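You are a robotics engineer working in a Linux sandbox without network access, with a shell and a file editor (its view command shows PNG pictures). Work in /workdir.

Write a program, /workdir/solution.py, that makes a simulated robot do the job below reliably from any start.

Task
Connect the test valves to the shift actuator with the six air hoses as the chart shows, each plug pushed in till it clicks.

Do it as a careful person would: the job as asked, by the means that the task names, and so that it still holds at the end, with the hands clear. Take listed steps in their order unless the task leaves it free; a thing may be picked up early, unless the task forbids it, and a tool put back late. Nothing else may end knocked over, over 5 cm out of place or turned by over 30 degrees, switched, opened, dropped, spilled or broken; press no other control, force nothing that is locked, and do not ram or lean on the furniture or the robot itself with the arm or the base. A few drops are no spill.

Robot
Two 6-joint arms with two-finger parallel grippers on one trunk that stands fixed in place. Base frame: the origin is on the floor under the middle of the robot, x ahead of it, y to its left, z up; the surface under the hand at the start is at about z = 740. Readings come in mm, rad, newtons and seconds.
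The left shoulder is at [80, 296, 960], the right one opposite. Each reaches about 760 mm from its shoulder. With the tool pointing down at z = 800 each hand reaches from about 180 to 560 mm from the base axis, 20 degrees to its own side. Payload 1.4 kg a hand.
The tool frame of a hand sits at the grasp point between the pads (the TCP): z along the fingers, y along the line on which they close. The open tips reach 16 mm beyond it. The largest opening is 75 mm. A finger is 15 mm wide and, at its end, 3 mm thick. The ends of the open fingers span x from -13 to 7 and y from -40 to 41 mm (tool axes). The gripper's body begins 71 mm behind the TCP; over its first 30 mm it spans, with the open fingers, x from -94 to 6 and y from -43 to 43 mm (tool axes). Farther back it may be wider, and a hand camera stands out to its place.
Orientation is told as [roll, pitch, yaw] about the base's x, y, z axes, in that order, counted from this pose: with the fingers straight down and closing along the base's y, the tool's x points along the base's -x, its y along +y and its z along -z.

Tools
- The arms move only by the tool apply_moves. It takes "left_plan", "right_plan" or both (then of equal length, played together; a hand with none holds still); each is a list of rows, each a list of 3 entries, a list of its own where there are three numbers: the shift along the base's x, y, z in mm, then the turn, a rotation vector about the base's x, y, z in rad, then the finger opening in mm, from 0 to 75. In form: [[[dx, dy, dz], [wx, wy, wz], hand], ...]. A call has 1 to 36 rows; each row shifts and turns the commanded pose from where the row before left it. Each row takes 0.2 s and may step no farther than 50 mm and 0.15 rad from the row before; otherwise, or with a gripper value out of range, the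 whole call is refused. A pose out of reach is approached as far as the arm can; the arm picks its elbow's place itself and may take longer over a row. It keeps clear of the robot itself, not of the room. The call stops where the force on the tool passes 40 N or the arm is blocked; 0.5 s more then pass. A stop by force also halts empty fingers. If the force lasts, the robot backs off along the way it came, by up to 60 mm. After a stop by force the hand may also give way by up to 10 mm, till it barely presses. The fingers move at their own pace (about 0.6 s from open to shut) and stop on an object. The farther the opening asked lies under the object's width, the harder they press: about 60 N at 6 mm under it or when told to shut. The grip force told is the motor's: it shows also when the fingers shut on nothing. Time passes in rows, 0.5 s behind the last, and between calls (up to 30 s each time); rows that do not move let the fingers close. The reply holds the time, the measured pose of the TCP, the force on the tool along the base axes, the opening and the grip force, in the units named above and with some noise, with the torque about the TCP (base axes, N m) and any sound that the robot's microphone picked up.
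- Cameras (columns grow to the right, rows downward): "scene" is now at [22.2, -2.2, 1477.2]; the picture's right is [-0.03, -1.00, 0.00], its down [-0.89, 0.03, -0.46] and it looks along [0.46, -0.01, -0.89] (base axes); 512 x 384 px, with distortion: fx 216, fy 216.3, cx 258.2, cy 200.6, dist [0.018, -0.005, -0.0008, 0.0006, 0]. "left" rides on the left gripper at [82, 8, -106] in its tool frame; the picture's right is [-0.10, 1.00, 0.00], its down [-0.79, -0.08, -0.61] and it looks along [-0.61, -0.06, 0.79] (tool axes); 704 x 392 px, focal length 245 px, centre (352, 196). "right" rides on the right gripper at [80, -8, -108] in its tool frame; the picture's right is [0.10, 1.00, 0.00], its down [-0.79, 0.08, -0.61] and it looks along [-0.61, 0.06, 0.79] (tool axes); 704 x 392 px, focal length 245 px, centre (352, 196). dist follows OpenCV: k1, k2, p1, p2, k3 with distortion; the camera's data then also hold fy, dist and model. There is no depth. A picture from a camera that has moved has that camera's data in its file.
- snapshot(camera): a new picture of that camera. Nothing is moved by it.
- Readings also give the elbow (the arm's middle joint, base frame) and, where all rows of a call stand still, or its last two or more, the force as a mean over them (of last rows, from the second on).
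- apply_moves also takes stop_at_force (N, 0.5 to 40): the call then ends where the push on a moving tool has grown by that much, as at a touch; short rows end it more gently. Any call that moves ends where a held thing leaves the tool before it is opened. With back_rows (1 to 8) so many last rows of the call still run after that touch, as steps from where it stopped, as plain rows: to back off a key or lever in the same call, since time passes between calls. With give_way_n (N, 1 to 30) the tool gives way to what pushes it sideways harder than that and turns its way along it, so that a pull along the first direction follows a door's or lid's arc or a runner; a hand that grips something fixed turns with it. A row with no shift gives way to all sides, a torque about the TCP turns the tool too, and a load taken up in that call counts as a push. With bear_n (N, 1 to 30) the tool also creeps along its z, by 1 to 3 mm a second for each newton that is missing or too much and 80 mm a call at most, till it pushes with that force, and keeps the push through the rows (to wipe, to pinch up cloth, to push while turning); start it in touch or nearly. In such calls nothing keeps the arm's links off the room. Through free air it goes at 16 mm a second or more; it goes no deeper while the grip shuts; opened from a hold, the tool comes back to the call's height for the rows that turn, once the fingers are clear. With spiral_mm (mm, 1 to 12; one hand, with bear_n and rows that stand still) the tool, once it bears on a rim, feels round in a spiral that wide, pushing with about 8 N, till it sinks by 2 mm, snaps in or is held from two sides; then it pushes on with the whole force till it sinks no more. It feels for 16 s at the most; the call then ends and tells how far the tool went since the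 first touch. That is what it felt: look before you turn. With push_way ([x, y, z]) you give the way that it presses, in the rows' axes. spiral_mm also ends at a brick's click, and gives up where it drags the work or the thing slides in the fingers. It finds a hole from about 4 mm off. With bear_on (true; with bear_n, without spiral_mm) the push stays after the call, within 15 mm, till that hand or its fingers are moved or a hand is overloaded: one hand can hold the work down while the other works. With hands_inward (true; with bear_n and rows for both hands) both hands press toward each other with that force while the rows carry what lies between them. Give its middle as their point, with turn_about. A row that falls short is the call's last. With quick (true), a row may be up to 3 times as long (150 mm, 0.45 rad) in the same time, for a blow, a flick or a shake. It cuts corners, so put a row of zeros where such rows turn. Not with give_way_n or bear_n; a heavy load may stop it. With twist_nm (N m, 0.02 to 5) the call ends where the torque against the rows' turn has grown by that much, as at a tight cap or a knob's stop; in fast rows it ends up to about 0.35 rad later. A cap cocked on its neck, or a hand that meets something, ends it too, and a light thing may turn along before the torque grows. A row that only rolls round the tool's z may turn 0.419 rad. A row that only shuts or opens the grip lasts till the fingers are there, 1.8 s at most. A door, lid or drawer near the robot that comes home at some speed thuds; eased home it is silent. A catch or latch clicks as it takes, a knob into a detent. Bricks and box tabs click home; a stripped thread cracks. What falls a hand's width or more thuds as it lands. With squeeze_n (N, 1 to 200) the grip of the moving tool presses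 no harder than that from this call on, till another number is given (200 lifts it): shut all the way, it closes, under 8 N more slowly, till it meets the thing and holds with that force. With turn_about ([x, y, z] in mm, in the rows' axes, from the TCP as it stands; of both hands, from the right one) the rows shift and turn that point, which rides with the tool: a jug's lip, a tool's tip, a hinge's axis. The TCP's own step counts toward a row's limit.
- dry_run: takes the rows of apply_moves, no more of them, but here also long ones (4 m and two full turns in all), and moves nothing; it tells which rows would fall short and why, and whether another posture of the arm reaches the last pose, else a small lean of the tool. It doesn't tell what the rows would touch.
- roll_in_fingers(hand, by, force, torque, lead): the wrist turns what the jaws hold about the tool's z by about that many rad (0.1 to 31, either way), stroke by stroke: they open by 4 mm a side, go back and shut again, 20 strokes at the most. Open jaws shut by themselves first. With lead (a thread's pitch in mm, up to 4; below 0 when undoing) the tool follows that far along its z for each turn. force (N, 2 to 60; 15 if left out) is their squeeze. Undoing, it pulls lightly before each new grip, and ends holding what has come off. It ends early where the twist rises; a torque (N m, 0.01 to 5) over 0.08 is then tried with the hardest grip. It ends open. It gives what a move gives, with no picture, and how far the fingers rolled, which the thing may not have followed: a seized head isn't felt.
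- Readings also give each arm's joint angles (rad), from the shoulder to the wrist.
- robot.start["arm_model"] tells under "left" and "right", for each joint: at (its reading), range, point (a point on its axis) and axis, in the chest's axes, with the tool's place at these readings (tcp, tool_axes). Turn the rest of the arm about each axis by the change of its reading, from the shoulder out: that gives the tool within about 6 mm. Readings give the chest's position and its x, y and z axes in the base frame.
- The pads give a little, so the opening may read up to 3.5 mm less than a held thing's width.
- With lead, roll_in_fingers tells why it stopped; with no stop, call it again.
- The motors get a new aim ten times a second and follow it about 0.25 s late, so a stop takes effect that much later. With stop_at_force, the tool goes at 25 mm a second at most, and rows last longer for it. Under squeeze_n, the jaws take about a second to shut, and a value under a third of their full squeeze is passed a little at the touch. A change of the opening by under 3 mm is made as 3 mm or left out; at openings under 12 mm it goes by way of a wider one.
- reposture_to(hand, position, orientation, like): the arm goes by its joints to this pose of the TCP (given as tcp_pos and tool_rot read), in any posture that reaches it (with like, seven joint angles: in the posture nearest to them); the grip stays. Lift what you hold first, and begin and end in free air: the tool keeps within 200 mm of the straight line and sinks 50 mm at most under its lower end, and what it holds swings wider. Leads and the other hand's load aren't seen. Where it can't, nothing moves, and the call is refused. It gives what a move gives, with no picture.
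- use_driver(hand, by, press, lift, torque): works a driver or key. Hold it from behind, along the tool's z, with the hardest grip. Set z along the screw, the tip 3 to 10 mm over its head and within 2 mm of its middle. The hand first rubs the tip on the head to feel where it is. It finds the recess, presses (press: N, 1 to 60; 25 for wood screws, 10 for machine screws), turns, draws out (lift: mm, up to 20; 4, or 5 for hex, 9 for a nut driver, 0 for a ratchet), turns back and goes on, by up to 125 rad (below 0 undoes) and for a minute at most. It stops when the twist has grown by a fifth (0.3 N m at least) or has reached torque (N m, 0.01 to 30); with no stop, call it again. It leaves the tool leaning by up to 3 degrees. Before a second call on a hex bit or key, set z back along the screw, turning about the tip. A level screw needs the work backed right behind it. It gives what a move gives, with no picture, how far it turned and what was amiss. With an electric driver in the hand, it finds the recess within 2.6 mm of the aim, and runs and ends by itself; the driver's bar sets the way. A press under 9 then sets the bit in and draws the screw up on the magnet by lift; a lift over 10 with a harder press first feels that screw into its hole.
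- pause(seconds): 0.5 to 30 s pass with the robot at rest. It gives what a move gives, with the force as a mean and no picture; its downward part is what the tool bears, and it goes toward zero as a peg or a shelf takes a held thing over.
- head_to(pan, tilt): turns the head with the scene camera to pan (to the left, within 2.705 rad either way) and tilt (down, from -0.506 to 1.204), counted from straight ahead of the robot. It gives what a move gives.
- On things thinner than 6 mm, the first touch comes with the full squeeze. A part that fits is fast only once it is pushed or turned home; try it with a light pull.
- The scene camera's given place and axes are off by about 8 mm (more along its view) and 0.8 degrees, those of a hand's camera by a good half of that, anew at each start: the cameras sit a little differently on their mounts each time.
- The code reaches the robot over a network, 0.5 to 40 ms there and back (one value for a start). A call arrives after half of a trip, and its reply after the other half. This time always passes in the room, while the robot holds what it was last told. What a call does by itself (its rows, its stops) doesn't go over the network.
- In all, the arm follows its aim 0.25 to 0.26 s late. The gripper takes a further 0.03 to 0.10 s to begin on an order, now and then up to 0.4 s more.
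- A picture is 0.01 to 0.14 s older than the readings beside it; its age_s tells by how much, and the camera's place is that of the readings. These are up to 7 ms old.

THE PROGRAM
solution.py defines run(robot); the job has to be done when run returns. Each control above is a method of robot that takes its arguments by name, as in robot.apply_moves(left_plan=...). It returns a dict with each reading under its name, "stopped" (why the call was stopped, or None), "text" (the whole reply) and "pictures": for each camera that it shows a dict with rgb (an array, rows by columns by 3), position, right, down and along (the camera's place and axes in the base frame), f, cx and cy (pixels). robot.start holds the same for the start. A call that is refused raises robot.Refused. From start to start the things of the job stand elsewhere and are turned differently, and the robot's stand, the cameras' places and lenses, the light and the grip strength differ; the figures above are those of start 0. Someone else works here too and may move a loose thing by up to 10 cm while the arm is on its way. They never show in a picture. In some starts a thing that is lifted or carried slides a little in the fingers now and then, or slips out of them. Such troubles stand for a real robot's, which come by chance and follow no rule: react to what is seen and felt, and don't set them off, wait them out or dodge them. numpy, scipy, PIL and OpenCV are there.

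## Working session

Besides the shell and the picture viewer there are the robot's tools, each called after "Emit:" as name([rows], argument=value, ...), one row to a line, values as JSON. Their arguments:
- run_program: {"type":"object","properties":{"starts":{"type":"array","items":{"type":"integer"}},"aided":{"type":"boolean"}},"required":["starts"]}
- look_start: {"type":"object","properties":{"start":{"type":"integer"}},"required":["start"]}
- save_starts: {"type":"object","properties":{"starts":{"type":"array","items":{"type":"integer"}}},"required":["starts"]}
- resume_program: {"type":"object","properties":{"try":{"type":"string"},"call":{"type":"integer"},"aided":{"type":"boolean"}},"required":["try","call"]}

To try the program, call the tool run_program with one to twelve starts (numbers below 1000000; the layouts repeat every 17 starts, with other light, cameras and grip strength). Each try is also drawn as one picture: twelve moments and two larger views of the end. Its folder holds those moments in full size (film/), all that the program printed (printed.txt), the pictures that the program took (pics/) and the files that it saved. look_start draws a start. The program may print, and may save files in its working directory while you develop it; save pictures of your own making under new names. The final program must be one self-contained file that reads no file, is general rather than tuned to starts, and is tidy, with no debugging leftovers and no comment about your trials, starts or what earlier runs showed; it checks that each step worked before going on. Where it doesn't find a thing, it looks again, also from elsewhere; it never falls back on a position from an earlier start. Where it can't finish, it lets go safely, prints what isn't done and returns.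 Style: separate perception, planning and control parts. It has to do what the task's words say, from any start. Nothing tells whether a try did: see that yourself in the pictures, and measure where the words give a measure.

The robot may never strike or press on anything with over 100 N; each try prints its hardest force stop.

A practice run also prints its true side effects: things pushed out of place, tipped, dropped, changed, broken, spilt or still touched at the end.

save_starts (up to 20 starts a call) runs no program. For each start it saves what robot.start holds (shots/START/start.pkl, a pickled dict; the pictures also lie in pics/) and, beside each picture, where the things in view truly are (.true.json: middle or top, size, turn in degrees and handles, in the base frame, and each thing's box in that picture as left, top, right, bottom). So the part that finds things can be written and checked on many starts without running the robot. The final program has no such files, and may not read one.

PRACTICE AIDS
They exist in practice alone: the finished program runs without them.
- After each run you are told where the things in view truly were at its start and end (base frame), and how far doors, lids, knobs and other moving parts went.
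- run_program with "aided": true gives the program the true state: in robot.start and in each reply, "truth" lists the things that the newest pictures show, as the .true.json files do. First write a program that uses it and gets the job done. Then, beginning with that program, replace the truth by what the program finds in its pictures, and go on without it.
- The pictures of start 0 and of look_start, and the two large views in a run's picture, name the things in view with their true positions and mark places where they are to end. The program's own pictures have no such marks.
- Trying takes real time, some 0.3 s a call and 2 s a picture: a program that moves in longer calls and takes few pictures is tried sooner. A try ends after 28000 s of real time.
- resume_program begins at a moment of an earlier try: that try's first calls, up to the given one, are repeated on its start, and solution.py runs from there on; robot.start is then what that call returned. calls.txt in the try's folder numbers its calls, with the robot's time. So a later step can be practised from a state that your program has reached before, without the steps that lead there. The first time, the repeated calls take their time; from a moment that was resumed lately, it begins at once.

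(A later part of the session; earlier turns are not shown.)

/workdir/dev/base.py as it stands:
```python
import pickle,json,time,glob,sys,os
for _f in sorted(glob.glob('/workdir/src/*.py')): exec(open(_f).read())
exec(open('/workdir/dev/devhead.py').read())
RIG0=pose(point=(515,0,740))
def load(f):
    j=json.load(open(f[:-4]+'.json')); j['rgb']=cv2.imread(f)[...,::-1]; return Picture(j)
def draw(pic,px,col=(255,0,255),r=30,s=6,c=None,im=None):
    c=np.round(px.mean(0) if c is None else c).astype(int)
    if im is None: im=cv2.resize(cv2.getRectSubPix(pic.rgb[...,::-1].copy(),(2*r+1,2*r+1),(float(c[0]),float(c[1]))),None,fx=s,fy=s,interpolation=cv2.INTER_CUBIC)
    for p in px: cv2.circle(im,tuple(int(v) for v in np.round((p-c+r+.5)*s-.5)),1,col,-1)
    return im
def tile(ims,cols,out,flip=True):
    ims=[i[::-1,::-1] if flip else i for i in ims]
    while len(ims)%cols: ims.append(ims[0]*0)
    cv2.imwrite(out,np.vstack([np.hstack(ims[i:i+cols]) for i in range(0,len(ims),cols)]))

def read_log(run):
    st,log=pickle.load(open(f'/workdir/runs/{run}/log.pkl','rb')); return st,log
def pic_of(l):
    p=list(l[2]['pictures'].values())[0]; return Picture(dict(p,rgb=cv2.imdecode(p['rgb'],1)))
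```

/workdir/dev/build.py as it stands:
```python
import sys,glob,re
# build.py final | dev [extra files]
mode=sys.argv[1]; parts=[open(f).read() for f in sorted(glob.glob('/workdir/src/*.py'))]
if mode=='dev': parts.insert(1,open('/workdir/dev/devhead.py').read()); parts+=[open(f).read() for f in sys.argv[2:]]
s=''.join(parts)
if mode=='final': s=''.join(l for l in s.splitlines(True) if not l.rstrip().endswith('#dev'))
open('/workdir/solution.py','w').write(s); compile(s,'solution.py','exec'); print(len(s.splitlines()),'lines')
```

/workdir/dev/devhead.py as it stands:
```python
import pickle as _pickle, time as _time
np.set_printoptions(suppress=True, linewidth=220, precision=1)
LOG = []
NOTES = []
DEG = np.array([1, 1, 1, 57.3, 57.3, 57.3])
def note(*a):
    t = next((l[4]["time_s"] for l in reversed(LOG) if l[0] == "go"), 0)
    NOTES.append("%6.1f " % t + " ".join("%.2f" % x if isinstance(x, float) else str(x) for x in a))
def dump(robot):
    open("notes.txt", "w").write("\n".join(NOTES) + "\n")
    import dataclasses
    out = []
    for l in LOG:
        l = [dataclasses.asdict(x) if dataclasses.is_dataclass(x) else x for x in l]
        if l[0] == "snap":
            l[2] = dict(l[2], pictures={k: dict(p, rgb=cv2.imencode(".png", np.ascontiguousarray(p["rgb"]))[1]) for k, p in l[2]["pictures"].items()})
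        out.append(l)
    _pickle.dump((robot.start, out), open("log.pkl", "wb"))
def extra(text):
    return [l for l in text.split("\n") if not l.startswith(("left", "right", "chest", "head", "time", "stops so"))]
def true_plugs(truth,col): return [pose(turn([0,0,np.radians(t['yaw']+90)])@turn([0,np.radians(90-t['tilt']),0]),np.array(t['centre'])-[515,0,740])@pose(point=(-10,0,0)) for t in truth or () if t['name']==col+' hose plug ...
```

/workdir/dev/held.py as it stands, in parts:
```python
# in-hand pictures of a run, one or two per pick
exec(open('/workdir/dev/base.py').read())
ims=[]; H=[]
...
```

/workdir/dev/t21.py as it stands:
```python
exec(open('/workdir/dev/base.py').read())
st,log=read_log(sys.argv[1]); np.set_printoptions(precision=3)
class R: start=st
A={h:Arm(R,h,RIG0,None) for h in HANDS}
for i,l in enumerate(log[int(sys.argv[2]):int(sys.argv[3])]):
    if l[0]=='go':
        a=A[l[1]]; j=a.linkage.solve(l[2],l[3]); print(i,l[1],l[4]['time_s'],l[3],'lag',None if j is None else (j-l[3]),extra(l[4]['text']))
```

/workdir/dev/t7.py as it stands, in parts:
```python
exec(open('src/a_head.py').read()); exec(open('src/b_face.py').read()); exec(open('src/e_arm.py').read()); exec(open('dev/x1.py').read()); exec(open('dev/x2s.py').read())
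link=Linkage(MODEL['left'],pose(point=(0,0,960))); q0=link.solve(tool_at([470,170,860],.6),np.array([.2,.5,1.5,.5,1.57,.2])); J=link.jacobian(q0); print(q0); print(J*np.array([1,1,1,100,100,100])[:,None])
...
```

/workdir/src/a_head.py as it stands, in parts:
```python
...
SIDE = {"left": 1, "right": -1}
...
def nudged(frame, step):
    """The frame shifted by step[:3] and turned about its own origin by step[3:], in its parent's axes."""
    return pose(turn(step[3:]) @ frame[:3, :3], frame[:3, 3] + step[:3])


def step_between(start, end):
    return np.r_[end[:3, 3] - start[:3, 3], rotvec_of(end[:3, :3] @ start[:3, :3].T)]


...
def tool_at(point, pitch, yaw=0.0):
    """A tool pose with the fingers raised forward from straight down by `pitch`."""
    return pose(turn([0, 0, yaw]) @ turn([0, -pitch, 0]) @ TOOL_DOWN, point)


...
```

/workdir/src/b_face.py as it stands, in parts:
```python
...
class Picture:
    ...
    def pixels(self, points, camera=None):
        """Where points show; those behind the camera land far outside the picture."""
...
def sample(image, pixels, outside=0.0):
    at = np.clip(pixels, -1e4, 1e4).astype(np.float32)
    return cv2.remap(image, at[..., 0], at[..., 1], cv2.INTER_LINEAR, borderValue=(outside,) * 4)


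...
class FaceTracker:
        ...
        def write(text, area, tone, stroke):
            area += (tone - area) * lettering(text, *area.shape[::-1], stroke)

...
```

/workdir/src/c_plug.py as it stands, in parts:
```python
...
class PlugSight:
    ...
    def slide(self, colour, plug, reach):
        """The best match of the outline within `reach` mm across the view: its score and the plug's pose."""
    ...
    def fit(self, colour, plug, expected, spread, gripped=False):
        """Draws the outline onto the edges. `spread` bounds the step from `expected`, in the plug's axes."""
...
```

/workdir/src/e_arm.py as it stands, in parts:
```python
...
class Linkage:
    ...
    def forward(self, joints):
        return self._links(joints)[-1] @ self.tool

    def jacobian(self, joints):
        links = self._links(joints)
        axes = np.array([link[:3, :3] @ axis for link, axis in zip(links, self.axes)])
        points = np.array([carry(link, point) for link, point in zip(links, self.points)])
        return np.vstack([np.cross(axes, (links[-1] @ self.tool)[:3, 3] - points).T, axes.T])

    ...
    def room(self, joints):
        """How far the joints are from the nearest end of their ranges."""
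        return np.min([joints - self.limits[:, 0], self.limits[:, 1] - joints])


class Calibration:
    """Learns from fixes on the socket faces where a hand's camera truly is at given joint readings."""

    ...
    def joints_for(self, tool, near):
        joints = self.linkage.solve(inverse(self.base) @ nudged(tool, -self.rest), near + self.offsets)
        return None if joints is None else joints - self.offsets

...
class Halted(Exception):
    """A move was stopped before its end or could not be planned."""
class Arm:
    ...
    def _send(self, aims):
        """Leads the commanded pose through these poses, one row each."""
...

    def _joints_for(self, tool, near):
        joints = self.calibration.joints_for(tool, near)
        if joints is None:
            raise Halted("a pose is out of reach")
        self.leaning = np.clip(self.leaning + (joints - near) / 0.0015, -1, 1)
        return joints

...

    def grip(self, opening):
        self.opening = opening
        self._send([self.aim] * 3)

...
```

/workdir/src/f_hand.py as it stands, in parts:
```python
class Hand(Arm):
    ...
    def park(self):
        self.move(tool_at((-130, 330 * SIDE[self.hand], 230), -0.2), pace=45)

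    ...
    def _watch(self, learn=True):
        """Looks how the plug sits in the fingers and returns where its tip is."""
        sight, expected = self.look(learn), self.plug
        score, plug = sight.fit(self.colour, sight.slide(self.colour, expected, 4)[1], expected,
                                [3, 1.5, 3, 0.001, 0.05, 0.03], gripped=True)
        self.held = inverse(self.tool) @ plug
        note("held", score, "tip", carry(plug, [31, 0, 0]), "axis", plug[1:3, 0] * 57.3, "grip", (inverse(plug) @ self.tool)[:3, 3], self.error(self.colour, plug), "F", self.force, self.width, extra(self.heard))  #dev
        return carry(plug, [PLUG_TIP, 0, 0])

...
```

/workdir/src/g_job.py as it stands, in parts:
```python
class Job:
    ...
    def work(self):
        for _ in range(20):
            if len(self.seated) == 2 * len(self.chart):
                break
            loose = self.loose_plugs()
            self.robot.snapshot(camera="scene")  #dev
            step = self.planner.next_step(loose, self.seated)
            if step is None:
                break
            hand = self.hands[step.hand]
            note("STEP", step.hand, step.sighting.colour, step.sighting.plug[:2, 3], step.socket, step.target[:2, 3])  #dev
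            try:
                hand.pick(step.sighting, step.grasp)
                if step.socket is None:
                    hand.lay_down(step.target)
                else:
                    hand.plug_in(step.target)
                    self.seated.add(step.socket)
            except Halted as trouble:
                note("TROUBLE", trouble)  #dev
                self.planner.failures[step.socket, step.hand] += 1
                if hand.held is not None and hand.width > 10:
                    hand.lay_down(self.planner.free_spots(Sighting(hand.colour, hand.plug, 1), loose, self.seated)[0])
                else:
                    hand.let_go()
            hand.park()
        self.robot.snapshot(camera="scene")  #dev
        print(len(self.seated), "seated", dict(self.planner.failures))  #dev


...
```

View /workdir/v/m.png

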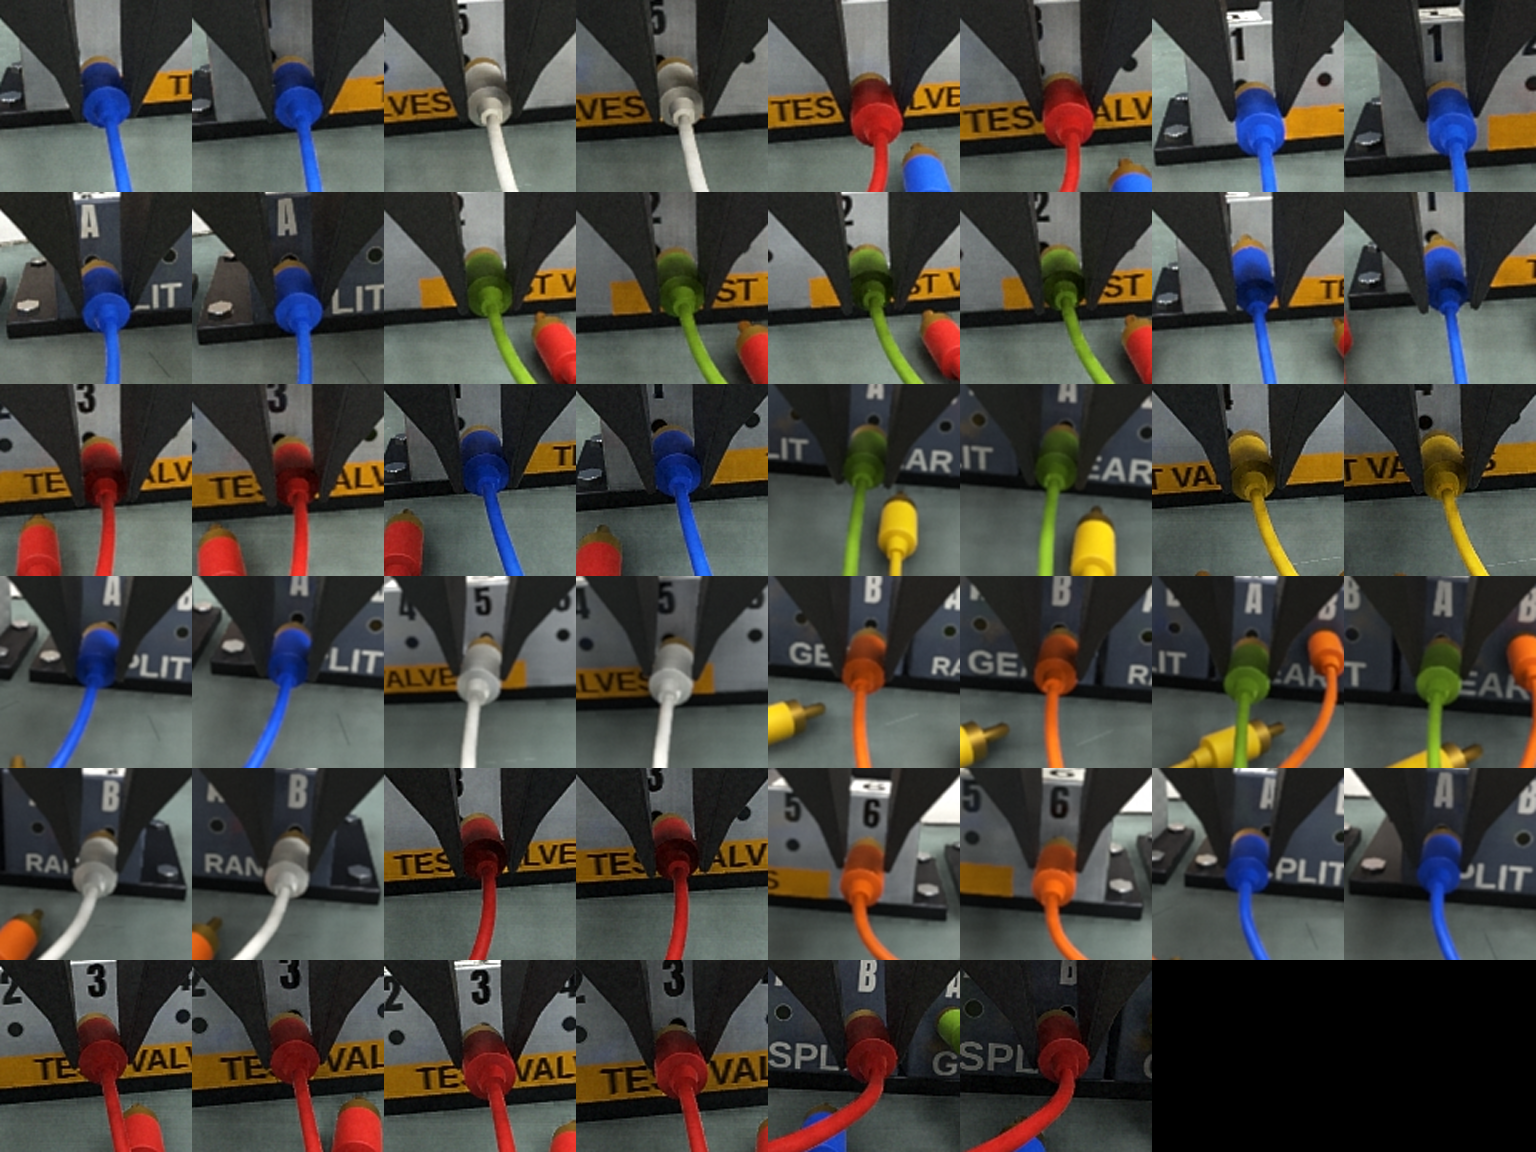

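```bash
cd /workdir; python - <<'E'
s=open('src/e_arm.py').read()
old=s[s.index('    def _joints_for('):s.index('    def grip(')]
new='''    def _aim_at(self, joints, before):
        """The joint aims that bring the joints from `before` to these readings against their friction."""
        self.leaning = np.clip(self.leaning + (joints - before) / 0.0015, -1, 1)
        return joints + self.leaning * np.where(self.leaning > 0, *self.lags)

    def _learn_friction(self, aims, travel):
        lag = aims - self.joints
        if (np.abs(lag) > 3 * self.FRICTION + 0.02).any():
            # The robot has cut the way short, so its commanded pose is not the one reckoned here.
            note("RESYNC", lag * 1000)  #dev
            self.aim = self.linkage.forward(self._aim_at(self.joints, self.joints))
            return
        for lags, sign in zip(self.lags, (1, -1)):
            seen = np.clip(sign * lag, 0.3 * self.FRICTION, 1.8 * self.FRICTION)
            lags += 0.25 * (sign * travel > 0.01) * (self.leaning == sign) * (seen - lags)

    def move(self, *tools, pace=35.0, free=True):
        """Goes straight from pose to pose, `pace` mm a row. `free` tells that nothing is to be touched."""
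        way, start = [self.joints], self.tool
        for tool in tools:
            step = step_between(start, tool)
            count = int(max(np.linalg.norm(step[:3]) / pace, np.linalg.norm(step[3:]) / 0.12)) + 1
            for share in np.arange(1, count + 1) / count:
                joints = self.calibration.joints_for(nudged(start, share * step), way[-1])
                if joints is not None:
                    way.append(self.linkage.within(joints))
            start = tool
        if joints is None:
            raise Halted("a pose is out of reach")
        aims = [self._aim_at(joints, before) for before, joints in zip(way, way[1:])]
        self._send([self.linkage.forward(aim) for aim in aims + aims[-1:]])
        if free:
            self._learn_friction(aims[-1], way[-1] - way[0])

    def press(self, tool, at, forces):
        """Aims so far beyond this pose that the point `at` pushes along x with one force after the other."""
        joints = self.calibration.joints_for(tool, self.joints)
        if joints is None:
            raise Halted("a pose is out of reach")
        wrench = np.r_[1, 0, 0, np.cross(at - tool[:3, 3], [1, 0, 0])]
        give = self.linkage.jacobian(joints + self.calibration.offsets).T @ wrench / self.STIFFNESS
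        aim = self._aim_at(joints, self.joints)
        self._send([self.linkage.forward(self.linkage.within(aim + force * give)) for force in forces])

'''
s=s.replace(old,new)
s=s.replace('''        return np.min([joints - self.limits[:, 0], self.limits[:, 1] - joints])
''','''        return np.min([joints - self.limits[:, 0], self.limits[:, 1] - joints])

    def within(self, joints):
        return np.clip(joints, self.limits[:, 0] + 0.06, self.limits[:, 1] - 0.06)
''')
open('src/e_arm.py','w').write(s)
s=open('src/f_hand.py').read()
s=s.replace("tool_at((-130, 330 * SIDE[self.hand], 230), -0.2)","tool_at((-140, 320 * SIDE[self.hand], 235), 0.0)")
s=s.replace("sight.fit(self.colour, sight.slide(self.colour, expected, 4)[1], expected,","sight.fit(self.colour, sight.slide(self.colour, expected, 4 * (self.colour != 'white'))[1], expected,")
open('src/f_hand.py','w').write(s)
s=open('src/g_job.py').read()
s=s.replace("for _ in range(20):","for _ in range(16):")
open('src/g_job.py','w').write(s)
E
python dev/t21.py 014_start0 30 46 | tail -8;  python dev/build.py dev
```

```text
1 left 38.2 [ 0.14   0.497  2.13  -0.089  1.615  0.131] lag [-0.03   0.007 -0.046  0.091 -0.023 -0.025] []
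3 left 39.9 [ 0.138  0.531  2.081 -0.033  1.609  0.131] lag [-0.032  0.009 -0.053  0.056 -0.017 -0.026] []
5 left 41.4 [ 0.134  0.537  2.066 -0.022  1.603  0.129] lag [-0.032 -0.004 -0.098 -0.134  0.004 -0.024] []
7 left 43.2 [ 0.135  0.478  2.153 -0.097  1.624  0.136] lag [-0.023 -0.035 -0.019  0.052 -0.    -0.007] []
9 left 44.7 [ 0.135  0.489  2.134 -0.083  1.618  0.136] lag [-0.024  0.012 -0.051  0.085 -0.02  -0.027] []
11 left 46.4 [ 0.134  0.53   2.083 -0.034  1.612  0.132] lag [-0.027  0.01  -0.059  0.063 -0.022 -0.029] []
13 left 48.0 [ 0.13   0.533  2.066 -0.018  1.607  0.124] lag [-0.029 -0.013 -0.097 -0.135 -0.002 -0.02 ] []
15 left 49.8 [ 0.133  0.475  2.146 -0.083  1.629  0.152] lag [-0.025 -0.037 -0.015  0.049 -0.006 -0.012] []
1089 lines
```

Emit:
run_program(starts=[0,2,4,10], aided=true)

```text
start 0: the program ran to its end; ended at 614 s after 532 calls; force stops 0; side effects: none; picture: runs/015_start0/film.png
truly, at the start (base frame, mm): blue air hose middle [344.0, 191.0, 743.0]; blue hose plug middle [475.0, 220.0, 748.0], turned -95.0 degrees; blue hose plug middle [468.0, 140.0, 748.0], turned -95.0 degrees; green air hose middle [303.0, -62.0, 744.0]; green hose plug middle [430.0, -28.0, 748.0], turned -95.0 degrees; green hose plug middle [429.0, -108.0, 748.0], turned -92.0 degrees; red air hose middle [388.0, 360.0, 743.0]; red hose plug middle [506.0, 423.0, 748.0], turned -79.0 degrees; red hose plug middle [521.0, 344.0, 748.0], turned -79.0 degrees; yellow air hose middle [332.0, -168.0, 743.0]; yellow hose plug middle [464.0, -149.0, 748.0], turned -99.0 degrees; yellow hose plug middle [451.0, -228.0, 748.0], turned -99.0 degrees; white air hose middle [327.0, 12.0, 744.0]; white hose plug middle [435.0, 89.0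, 748.0], turned -71.0 degrees; white hose plug middle [460.0, 12.0, 748.0], turned -77.0 degrees; orange air hose middle [251.0, -400.0, 743.0]
truly, at the end (base frame, mm): blue air hose middle [382.0, 175.0, 750.0]; blue hose plug middle [508.0, 250.0, 780.0], turned -90.0 degrees; blue hose plug middle [497.0, 144.0, 748.0], turned -61.0 degrees; green air hose middle [422.0, -12.0, 758.0]; green hose plug middle [464.0, 45.0, 749.0], turned -80.0 degrees; green hose plug middle [508.0, -131.0, 780.0], turned -91.0 degrees; red air hose middle [466.0, -9.0, 764.0]; red hose plug middle [507.0, 170.0, 780.0], turned -90.0 degrees; red hose plug middle [506.0, -89.0, 780.0], turned -90.0 degrees; yellow air hose middle [378.0, -99.0, 758.0]; yellow hose plug middle [471.0, -17.0, 749.0], turned -117.0 degrees; yellow hose plug middle [508.0, -211.0, 780.0], turned -90.0 degrees; white air hose middle [436.0, -63.0, 774.0]; white hose plug middle [508.0, 90.0, 780.0], turned -90.0 degrees; white hose plug middle [506.0, -249.0, 780.0], turned -91.0 degrees; orange air hose middle [413.0, -72.0, 777.0]
8 seated {(-131.0, 'right'): 1, (-211.0, 'right'): 1, (-249.0, 'right'): 1, (210.0, 'left'): 2, (130.0, 'left'): 1, (50.0, 'left'): 1}

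start 2: the program crashed; ended at 367 s after 329 calls; force stops 0; side effects: air yellow hose is still touched; air white hose is still touched; picture: runs/015_start2/film.png
truly, at the start (base frame, mm): blue air hose middle [301.0, 136.0, 744.0]; blue hose plug middle [421.0, 216.0, 748.0], turned -70.0 degrees; blue hose plug middle [420.0, 137.0, 748.0], turned -70.0 degrees; green air hose middle [287.0, -45.0, 744.0]; green hose plug middle [420.0, -29.0, 748.0], turned -98.0 degrees; green hose plug middle [406.0, -103.0, 748.0], turned -101.0 degrees; red air hose middle [341.0, 315.0, 743.0]; red hose plug middle [469.0, 355.0, 748.0], turned -90.0 degrees; red hose plug middle [469.0, 275.0, 748.0], turned -90.0 degrees; yellow air hose middle [348.0, -102.0, 743.0]; yellow hose plug middle [477.0, -67.0, 748.0], turned -93.0 degrees; yellow hose plug middle [474.0, -147.0, 748.0], turned -93.0 degrees; white air hose middle [307.0, 48.0, 744.0]; white hose plug middle [429.0, 91.0, 748.0], turned -86.0 degrees; white hose plug middle [440.0, 15.0, 748.0], turned -90.0 degrees; orange air hose middle [275.0, -233.0, 743.0]
truly, at the end (base frame, mm): blue air hose middle [387.0, 135.0, 754.0]; blue hose plug middle [508.0, 250.0, 780.0], turned -90.0 degrees; blue hose plug middle [426.0, 122.0, 751.0], turned 7.0 degrees; green air hose middle [425.0, 44.0, 750.0]; green hose plug middle [496.0, 226.0, 748.0], turned -67.0 degrees; green hose plug middle [508.0, -131.0, 780.0], turned -90.0 degrees; red air hose middle [341.0, 315.0, 743.0]; red hose plug middle [469.0, 355.0, 748.0], turned -90.0 degrees; red hose plug middle [469.0, 275.0, 748.0], turned -90.0 degrees; yellow air hose middle [446.0, -34.0, 766.0]; yellow hose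 plug middle [463.0, 113.0, 749.0], turned -123.0 degrees; yellow hose plug middle [507.0, -210.0, 780.0], turned -94.0 degrees; white air hose middle [446.0, -66.0, 769.0]; white hose plug middle [508.0, 90.0, 780.0], turned -91.0 degrees; white hose plug middle [508.0, -249.0, 780.0], turned -91.0 degrees; orange air hose middle [413.0, -57.0, 763.0]
Traceback (most recent call last):
  File "solution.py", line 1069, in work
    hand.plug_in(step.target)
    ~~~~~~~~~~~~^^^^^^^^^^^^^
  File "solution.py", line 1009, in plug_in
    self.move(*self._carry_over(seat), self._holding(shifted(seat, -25 - STEM, 0, 8)), pace=25)
    ~~~~~~~~~^^^^^^^^^^^^^^^^^^^^^^^^^^^^^^^^^^^^^^^^^^^^^^^^^^^^^^^^^^^^^^^^^^^^^^^^^^^^^^^^^^
  File "solution.py", line 852, in move
    self._send([self.linkage.forward(aim) for aim in aims + aims[-1:]])
    ~~~~~~~~~~^^^^^^^^^^^^^^^^^^^^^^^^^^^^^^^^^^^^^^^^^^^^^^^^^^^^^^^^^
  File "solution.py", line 815, in _send
    raise Halted(reply["stopped"])
<run_path>.Halted: stopped in row 18 (right hand): the arm was blocked; the commanded pose is now the measured one

During handling of the above exception, another exception occurred:

Traceback (most recent call last):
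  File "solution.py", line 1087, in run
    job.work()
    ~~~~~~~~^^
  File "solution.py", line 1075, in work
    hand.lay_down(self.planner.free_spots(Sighting(hand.colour, hand.plug, 1), loose, self.seated)[0])
    ~~~~~~~~~~~~~^^^^^^^^^^^^^^^^^^^^^^^^^^^^^^^^^^^^^^^^^^^^^^^^^^^^^^^^^^^^^^^^^^^^^^^^^^^^^^^^^^^^^
  File "solution.py", line 977, in lay_down
    self.let_go()
    ~~~~~~~~~~~^^
  File "solution.py", line 982, in let_go
    self.move(shifted(self.tool, x=-15, z=50), free=False)
    ~~~~~~~~~^^^^^^^^^^^^^^^^^^^^^^^^^^^^^^^^^^^^^^^^^^^^^
  File "solution.py", line 852, in move
    self._send([self.linkage.forward(aim) for aim in aims + aims[-1:]])
    ~~~~~~~~~~^^^^^^^^^^^^^^^^^^^^^^^^^^^^^^^^^^^^^^^^^^^^^^^^^^^^^^^^^
  File "solution.py", line 815, in _send
    raise Halted(reply["stopped"])
<run_path>.Halted: stopped in row 4 (right hand): the arm was blocked; the commanded pose is now the measured one

start 4: the program ran to its end; ended at 364 s after 306 calls; force stops 0; side effects: none; picture: runs/015_start4/film.png
truly, at the start (base frame, mm): blue air hose middle [331.0, 97.0, 743.0]; blue hose plug middle [459.0, 135.0, 748.0], turned -91.0 degrees; blue hose plug middle [457.0, 55.0, 748.0], turned -91.0 degrees; green air hose middle [343.0, -78.0, 743.0]; green hose plug middle [464.0, -22.0, 748.0], turned -82.0 degrees; green hose plug middle [474.0, -101.0, 748.0], turned -82.0 degrees; red air hose middle [263.0, 339.0, 743.0]; red hose plug middle [396.0, 346.0, 748.0], turned -105.0 degrees; red hose plug middle [376.0, 268.0, 748.0], turned -104.0 degrees; yellow air hose middle [314.0, -198.0, 743.0]; yellow hose plug middle [436.0, -145.0, 748.0], turned -84.0 degrees; yellow hose plug middle [444.0, -225.0, 748.0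], turned -84.0 degrees; white air hose middle [333.0, 153.0, 744.0]; white hose plug middle [466.0, 171.0, 748.0], turned -101.0 degrees; white hose plug middle [451.0, 92.0, 748.0], turned -100.0 degrees; orange air hose middle [329.0, -353.0, 743.0]
truly, at the end (base frame, mm): blue air hose middle [409.0, 99.0, 757.0]; blue hose plug middle [508.0, 250.0, 780.0], turned -89.0 degrees; blue hose plug middle [508.0, -51.0, 780.0], turned -90.0 degrees; green air hose middle [368.0, -115.0, 751.0]; green hose plug middle [467.0, -26.0, 748.0], turned -63.0 degrees; green hose plug middle [508.0, -131.0, 780.0], turned -90.0 degrees; red air hose middle [438.0, 15.0, 770.0]; red hose plug middle [508.0, 170.0, 780.0], turned -89.0 degrees; red hose plug middle [508.0, -89.0, 780.0], turned -90.0 degrees; yellow air hose middle [314.0, -199.0, 743.0]; yellow hose plug middle [436.0, -145.0, 748.0], turned -84.0 degrees; yellow hose plug middle [444.0, -225.0, 748.0], turned -84.0 degrees; white air hose middle [422.0, 9.0, 757.0]; white hose plug middle [508.0, 90.0, 780.0], turned -90.0 degrees; white hose plug middle [476.0, 92.0, 749.0], turned -6.0 degrees; orange air hose middle [329.0, -353.0, 743.0]
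6 seated {(-211.0, 'right'): 4, (90.0, 'left'): 1, (210.0, 'left'): 1, (-249.0, 'right'): 2, (-169.0, 'right'): 1, (130.0, 'right'): 1}

start 10: the program ran to its end; ended at 549 s after 455 calls; force stops 0; side effects: none; picture: runs/015_start10/film.png
truly, at the start (base frame, mm): blue air hose middle [320.0, 221.0, 743.0]; blue hose plug middle [453.0, 228.0, 748.0], turned -105.0 degrees; blue hose plug middle [433.0, 150.0, 748.0], turned -105.0 degrees; green air hose middle [257.0, -55.0, 745.0]; green hose plug middle [381.0, -2.0, 748.0], turned -83.0 degrees; green hose plug middle [385.0, -81.0, 748.0], turned -85.0 degrees; red air hose middle [326.0, 330.0, 743.0]; red hose plug middle [458.0, 354.0, 748.0], turned -97.0 degrees; red hose plug middle [448.0, 275.0, 748.0], turned -97.0 degrees; yellow air hose middle [347.0, -116.0, 747.0]; yellow hose plug middle [465.0, -82.0, 748.0], turned -83.0 degrees; yellow hose plug middle [474.0, -162.0, 748.0], turned -83.0 degrees; white air hose middle [332.0, 12.0, 743.0]; white hose plug middle [453.0, 68.0, 748.0], turned -81.0 degrees; white hose plug middle [463.0, -11.0, 748.0], turned -82.0 degrees; orange air hose middle [251.0, -160.0, 743.0]
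truly, at the end (base frame, mm): blue air hose middle [415.0, 106.0, 758.0]; blue hose plug middle [508.0, 250.0, 780.0], turned -90.0 degrees; blue hose plug middle [508.0, -51.0, 780.0], turned -91.0 degrees; green air hose middle [431.0, 28.0, 762.0]; green hose plug middle [508.0, 209.0, 780.0], turned -89.0 degrees; green hose plug middle [508.0, -131.0, 780.0], turned -90.0 degrees; red air hose middle [428.0, 28.0, 771.0]; red hose plug middle [508.0, 169.0, 780.0], turned -89.0 degrees; red hose plug middle [508.0, -89.0, 780.0], turned -90.0 degrees; yellow air hose middle [381.0, -106.0, 754.0]; yellow hose plug middle [475.0, 3.0, 751.0], turned -97.0 degrees; yellow hose plug middle [508.0, -211.0, 780.0], turned -91.0 degrees; white air hose middle [428.0, -70.0, 766.0]; white hose plug middle [508.0, 90.0, 780.0], turned -90.0 degrees; white hose plug middle [508.0, -249.0, 780.0], turned -91.0 degrees; orange air hose middle [394.0, -71.0, 758.0]
11 seated {(50.0, 'left'): 1, (130.0, 'right'): 1, (130.0, 'left'): 3}
```

```bash
cd /workdir; for k in 0 2 4 10; do echo == $k; grep -E "STEP|TROUBLE|RESYNC" runs/015_start$k/notes.txt | cut -c1-120; done
```

```text
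== 0
  19.9 STEP left blue [-49.2 220.4] 250.00 [-17. 250.]
  51.1 STEP right green [ -95.7 -107.8] -131.00 [ -17. -131.]
 104.3 TROUBLE the plug did not go in
 113.0 STEP left white [-88.5  85.1] 90.00 [-17.  90.]
 161.3 STEP right yellow [ -72.6 -226.2] -211.00 [ -17. -211.]
 214.8 TROUBLE the plug did not go in
 223.4 STEP left red [-17.6 421.3] 170.00 [-17. 170.]
 258.8 STEP left red [-25.7 329.3] -89.00 [-17. -89.]
 292.3 STEP right white [-63.    9.3] -249.00 [ -17. -249.]
 299.0 RESYNC [ -13.1   76.  -105.6   72.2  -35.3  -19.4]
 309.6 RESYNC [-71.2  29.   -4.  104.8 172.5 -89.5]
 312.9 RESYNC [-65.4   3.   10.2  84.3 205.5 -69.8]
 315.2 TROUBLE stopped in row 7 (right hand): the arm was blocked; the commanded pose is now the measured one
 323.2 RESYNC [ 15.1   8.3 -15.9  36.6 -81.3   3.8]
 323.2 STEP right green [ -95.2 -178.3] -131.00 [ -17. -131.]
 362.3 STEP left green [ -81.9 -140.9] 210.00 [-17. 210.]
 375.7 TROUBLE the fingers did not close on the plug alone
 381.3 STEP right white [-111.  -206.6] -249.00 [ -17. -249.]
 414.3 STEP right yellow [ -72.3 -282.4] -211.00 [ -17. -211.]
 483.2 STEP right yellow [ -38.5 -171. ] None [-70. -40.]
 506.6 STEP left yellow [-66.  -38.8] 130.00 [-17. 130.]
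 521.1 TROUBLE the fingers did not close on the plug alone
 526.5 STEP right orange [-144.7 -364.1] -169.00 [ -17. -169.]
 559.7 STEP left green [ -94.  -153.7] 210.00 [-17. 210.]
 572.6 RESYNC [  8.1  53.4 -64.2  49.9  22.  -30.4]
 580.5 RESYNC [-152.5   24.9   29.1  165.3  298.7 -111.3]
 582.9 TROUBLE stopped in row 7 (left hand): the arm was blocked; the commanded pose is now the measured one
 591.8 RESYNC [ 19.8   1.9  22.3  20.3 -93.3  -8.8]
 591.8 STEP left orange [-117.5 -164.6] 50.00 [-17.  50.]
 607.5 TROUBLE the fingers did not close on the plug alone
== 2
  20.0 STEP right yellow [ -50.1 -147. ] -211.00 [ -17. -211.]
  51.8 STEP right green [-118.5 -102.4] -131.00 [ -17. -131.]
  82.4 STEP left white [-95.   91.7] 90.00 [-17.  90.]
 116.4 STEP left blue [-102.5  212.4] 250.00 [-17. 250.]
 179.8 STEP left green [-102.   -28.4] 210.00 [-17. 210.]
 236.2 TROUBLE the plug did not go in
 244.4 STEP right orange [-126.5 -282.8] -169.00 [ -17. -169.]
 280.9 STEP right white [-82.4  15.3] -249.00 [ -17. -249.]
 319.1 STEP right blue [-69.6 106.1] -51.00 [-17. -51.]
 334.4 TROUBLE the fingers did not close on the plug alone
 340.1 STEP right orange [-121.5 -206. ] 50.00 [-17.  50.]
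 358.8 TROUBLE stopped in row 18 (right hand): the arm was blocked; the commanded pose is now the measured one
 361.4 RESYNC [  41.6   23.4  -25.2 -110.1 -203.    12.7]
== 4
  19.5 STEP right yellow [ -80.  -225.8] -211.00 [ -17. -211.]
  28.4 TROUBLE the plug is no longer where it was
  32.6 STEP left white [-58.4 172.7] 90.00 [-17.  90.]
  41.2 TROUBLE the plug is no longer where it was
  45.9 STEP right blue [-66.8  54.6] -51.00 [-17. -51.]
  75.9 STEP left blue [-65.1 134.8] 250.00 [-17. 250.]
 108.2 STEP right green [ -50.3 -101.1] -131.00 [ -17. -131.]
 139.6 STEP left green [-60.7 -22.4] 210.00 [-17. 210.]
 152.9 TROUBLE the fingers did not close on the plug alone
 158.1 STEP right yellow [ -79.7 -225.6] -211.00 [ -17. -211.]
 167.0 TROUBLE the plug is no longer where it was
 171.5 STEP left white [-58.3 172.8] 90.00 [-17.  90.]
 202.3 STEP left red [-127.9  348.3] 170.00 [-17. 170.]
 234.6 STEP left red [-131.5  253.1] -89.00 [-17. -89.]
 269.9 STEP right white [-36.6  80.2] -249.00 [ -17. -249.]
 280.7 RESYNC [ 13.8  26.   20.4 -35.7  63.7 -30.8]
 283.7 TROUBLE the fingers did not close on the plug alone
 290.6 STEP right yellow [ -79.8 -225.6] -211.00 [ -17. -211.]
 300.8 TROUBLE the plug is no longer where it was
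 305.2 STEP right orange [ -82.1 -371.6] -169.00 [ -17. -169.]
 311.2 TROUBLE the plug is no longer where it was
 315.3 STEP right white [-36.4  83.9] -249.00 [ -17. -249.]
 328.1 TROUBLE the fingers did not close on the plug alone
 333.9 STEP right yellow [ -88.3 -145.9] 130.00 [-17. 130.]
 345.0 RESYNC [  3.  -27.3  48.2   1.3 -55.   -3.5]
 345.0 TROUBLE the plug is no longer where it was
 349.7 STEP right yellow [ -79.7 -225.6] -211.00 [ -17. -211.]
 359.6 TROUBLE the plug is no longer where it was
== 10
  20.2 STEP left blue [-70.8 229.8] 250.00 [-17. 250.]
  49.3 STEP right green [-139.2  -82.4] -131.00 [ -17. -131.]
  82.8 STEP right yellow [ -49.5 -162.6] -211.00 [ -17. -211.]
 112.6 STEP left green [-142.7   -4.4] 210.00 [-17. 210.]
 147.7 STEP right orange [-178.5 -251.6] -169.00 [ -17. -169.]
 178.6 STEP left white [-71.2  67.3] 90.00 [-17.  90.]
 215.6 STEP left orange [-138.7 -179.4] 50.00 [-17.  50.]
 223.5 RESYNC [  7.7  47.4 -67.6  39.7  -1.2  -1.5]
 229.8 TROUBLE the fingers did not close on the plug alone
 235.9 STEP right white [-61.2 -12.8] -249.00 [ -17. -249.]
 268.5 STEP left blue [-91.9 152.4] -51.00 [-17. -51.]
 302.9 STEP left red [-66.4 355.6] 170.00 [-17. 170.]
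 335.3 STEP right yellow [-25.3 -97.3] 130.00 [-17. 130.]
 349.3 TROUBLE the fingers did not close on the plug alone
 354.4 STEP right orange [ -91.3 -141.6] 50.00 [-17.  50.]
 388.0 STEP left yellow [-25.5 -88.3] 130.00 [-17. 130.]
 397.1 RESYNC [  0.1 -22.4 106.2 -37.5  -2.8  12.7]
 400.6 RESYNC [  1.9  54.3 -85.1  57.6  -9.6 -13.1]
 447.6 TROUBLE the plug did not go in
 455.8 STEP left red [-72.  265.9] -89.00 [-17. -89.]
 490.6 STEP left yellow [-44.5 136.7] 130.00 [-17. 130.]
 502.8 TROUBLE the plug is no longer where it was
 507.3 STEP left yellow [-41.4 140. ] 130.00 [-17. 130.]
 539.4 TROUBLE stopped in row 5 (left hand): the arm was blocked; the commanded pose is now the measured one
```

```bash
cd /workdir; cat > dev/steps.py <<'E'
# top-down views (both hand cameras) at each planning cycle
exec(open('/workdir/dev/base.py').read())
run=sys.argv[1]; st,log=read_log(run); ims=[]
X,Y=np.meshgrid(np.arange(20,-250,-1.6),np.arange(410,-410,-1.6),indexing='ij'); G=np.stack([X,Y,X*0+6],-1)
steps=[l.split('STEP')[1] for l in open(f'runs/{run}/notes.txt') if 'STEP' in l]
for a,b in zip(log,log[1:]):
    if a[0]==b[0]=='snap' and a[1]!=b[1]:
        v=[sample(pic_of(l).rgb[...,::-1].copy(),pic_of(l).pixels(G,l[6])) for l in(a,b)]
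        im=np.where((Y>0)[...,None],*v).copy(); k=len(ims)
        cv2.putText(im,f'{k} '+(' '.join(steps[k].split()[:2])+' '+steps[k].split(']')[1].split()[0] if k<len(steps) else ''),(4,160),0,.5,(0,255,255),1); ims.append(im)
tile(ims[:24],3,sys.argv[2] if len(sys.argv)>2 else 'v/m.png',False)
E
python dev/steps.py 015_start0 v/a.png; python dev/steps.py 015_start10 v/b.png
```

```text
(no output)
```

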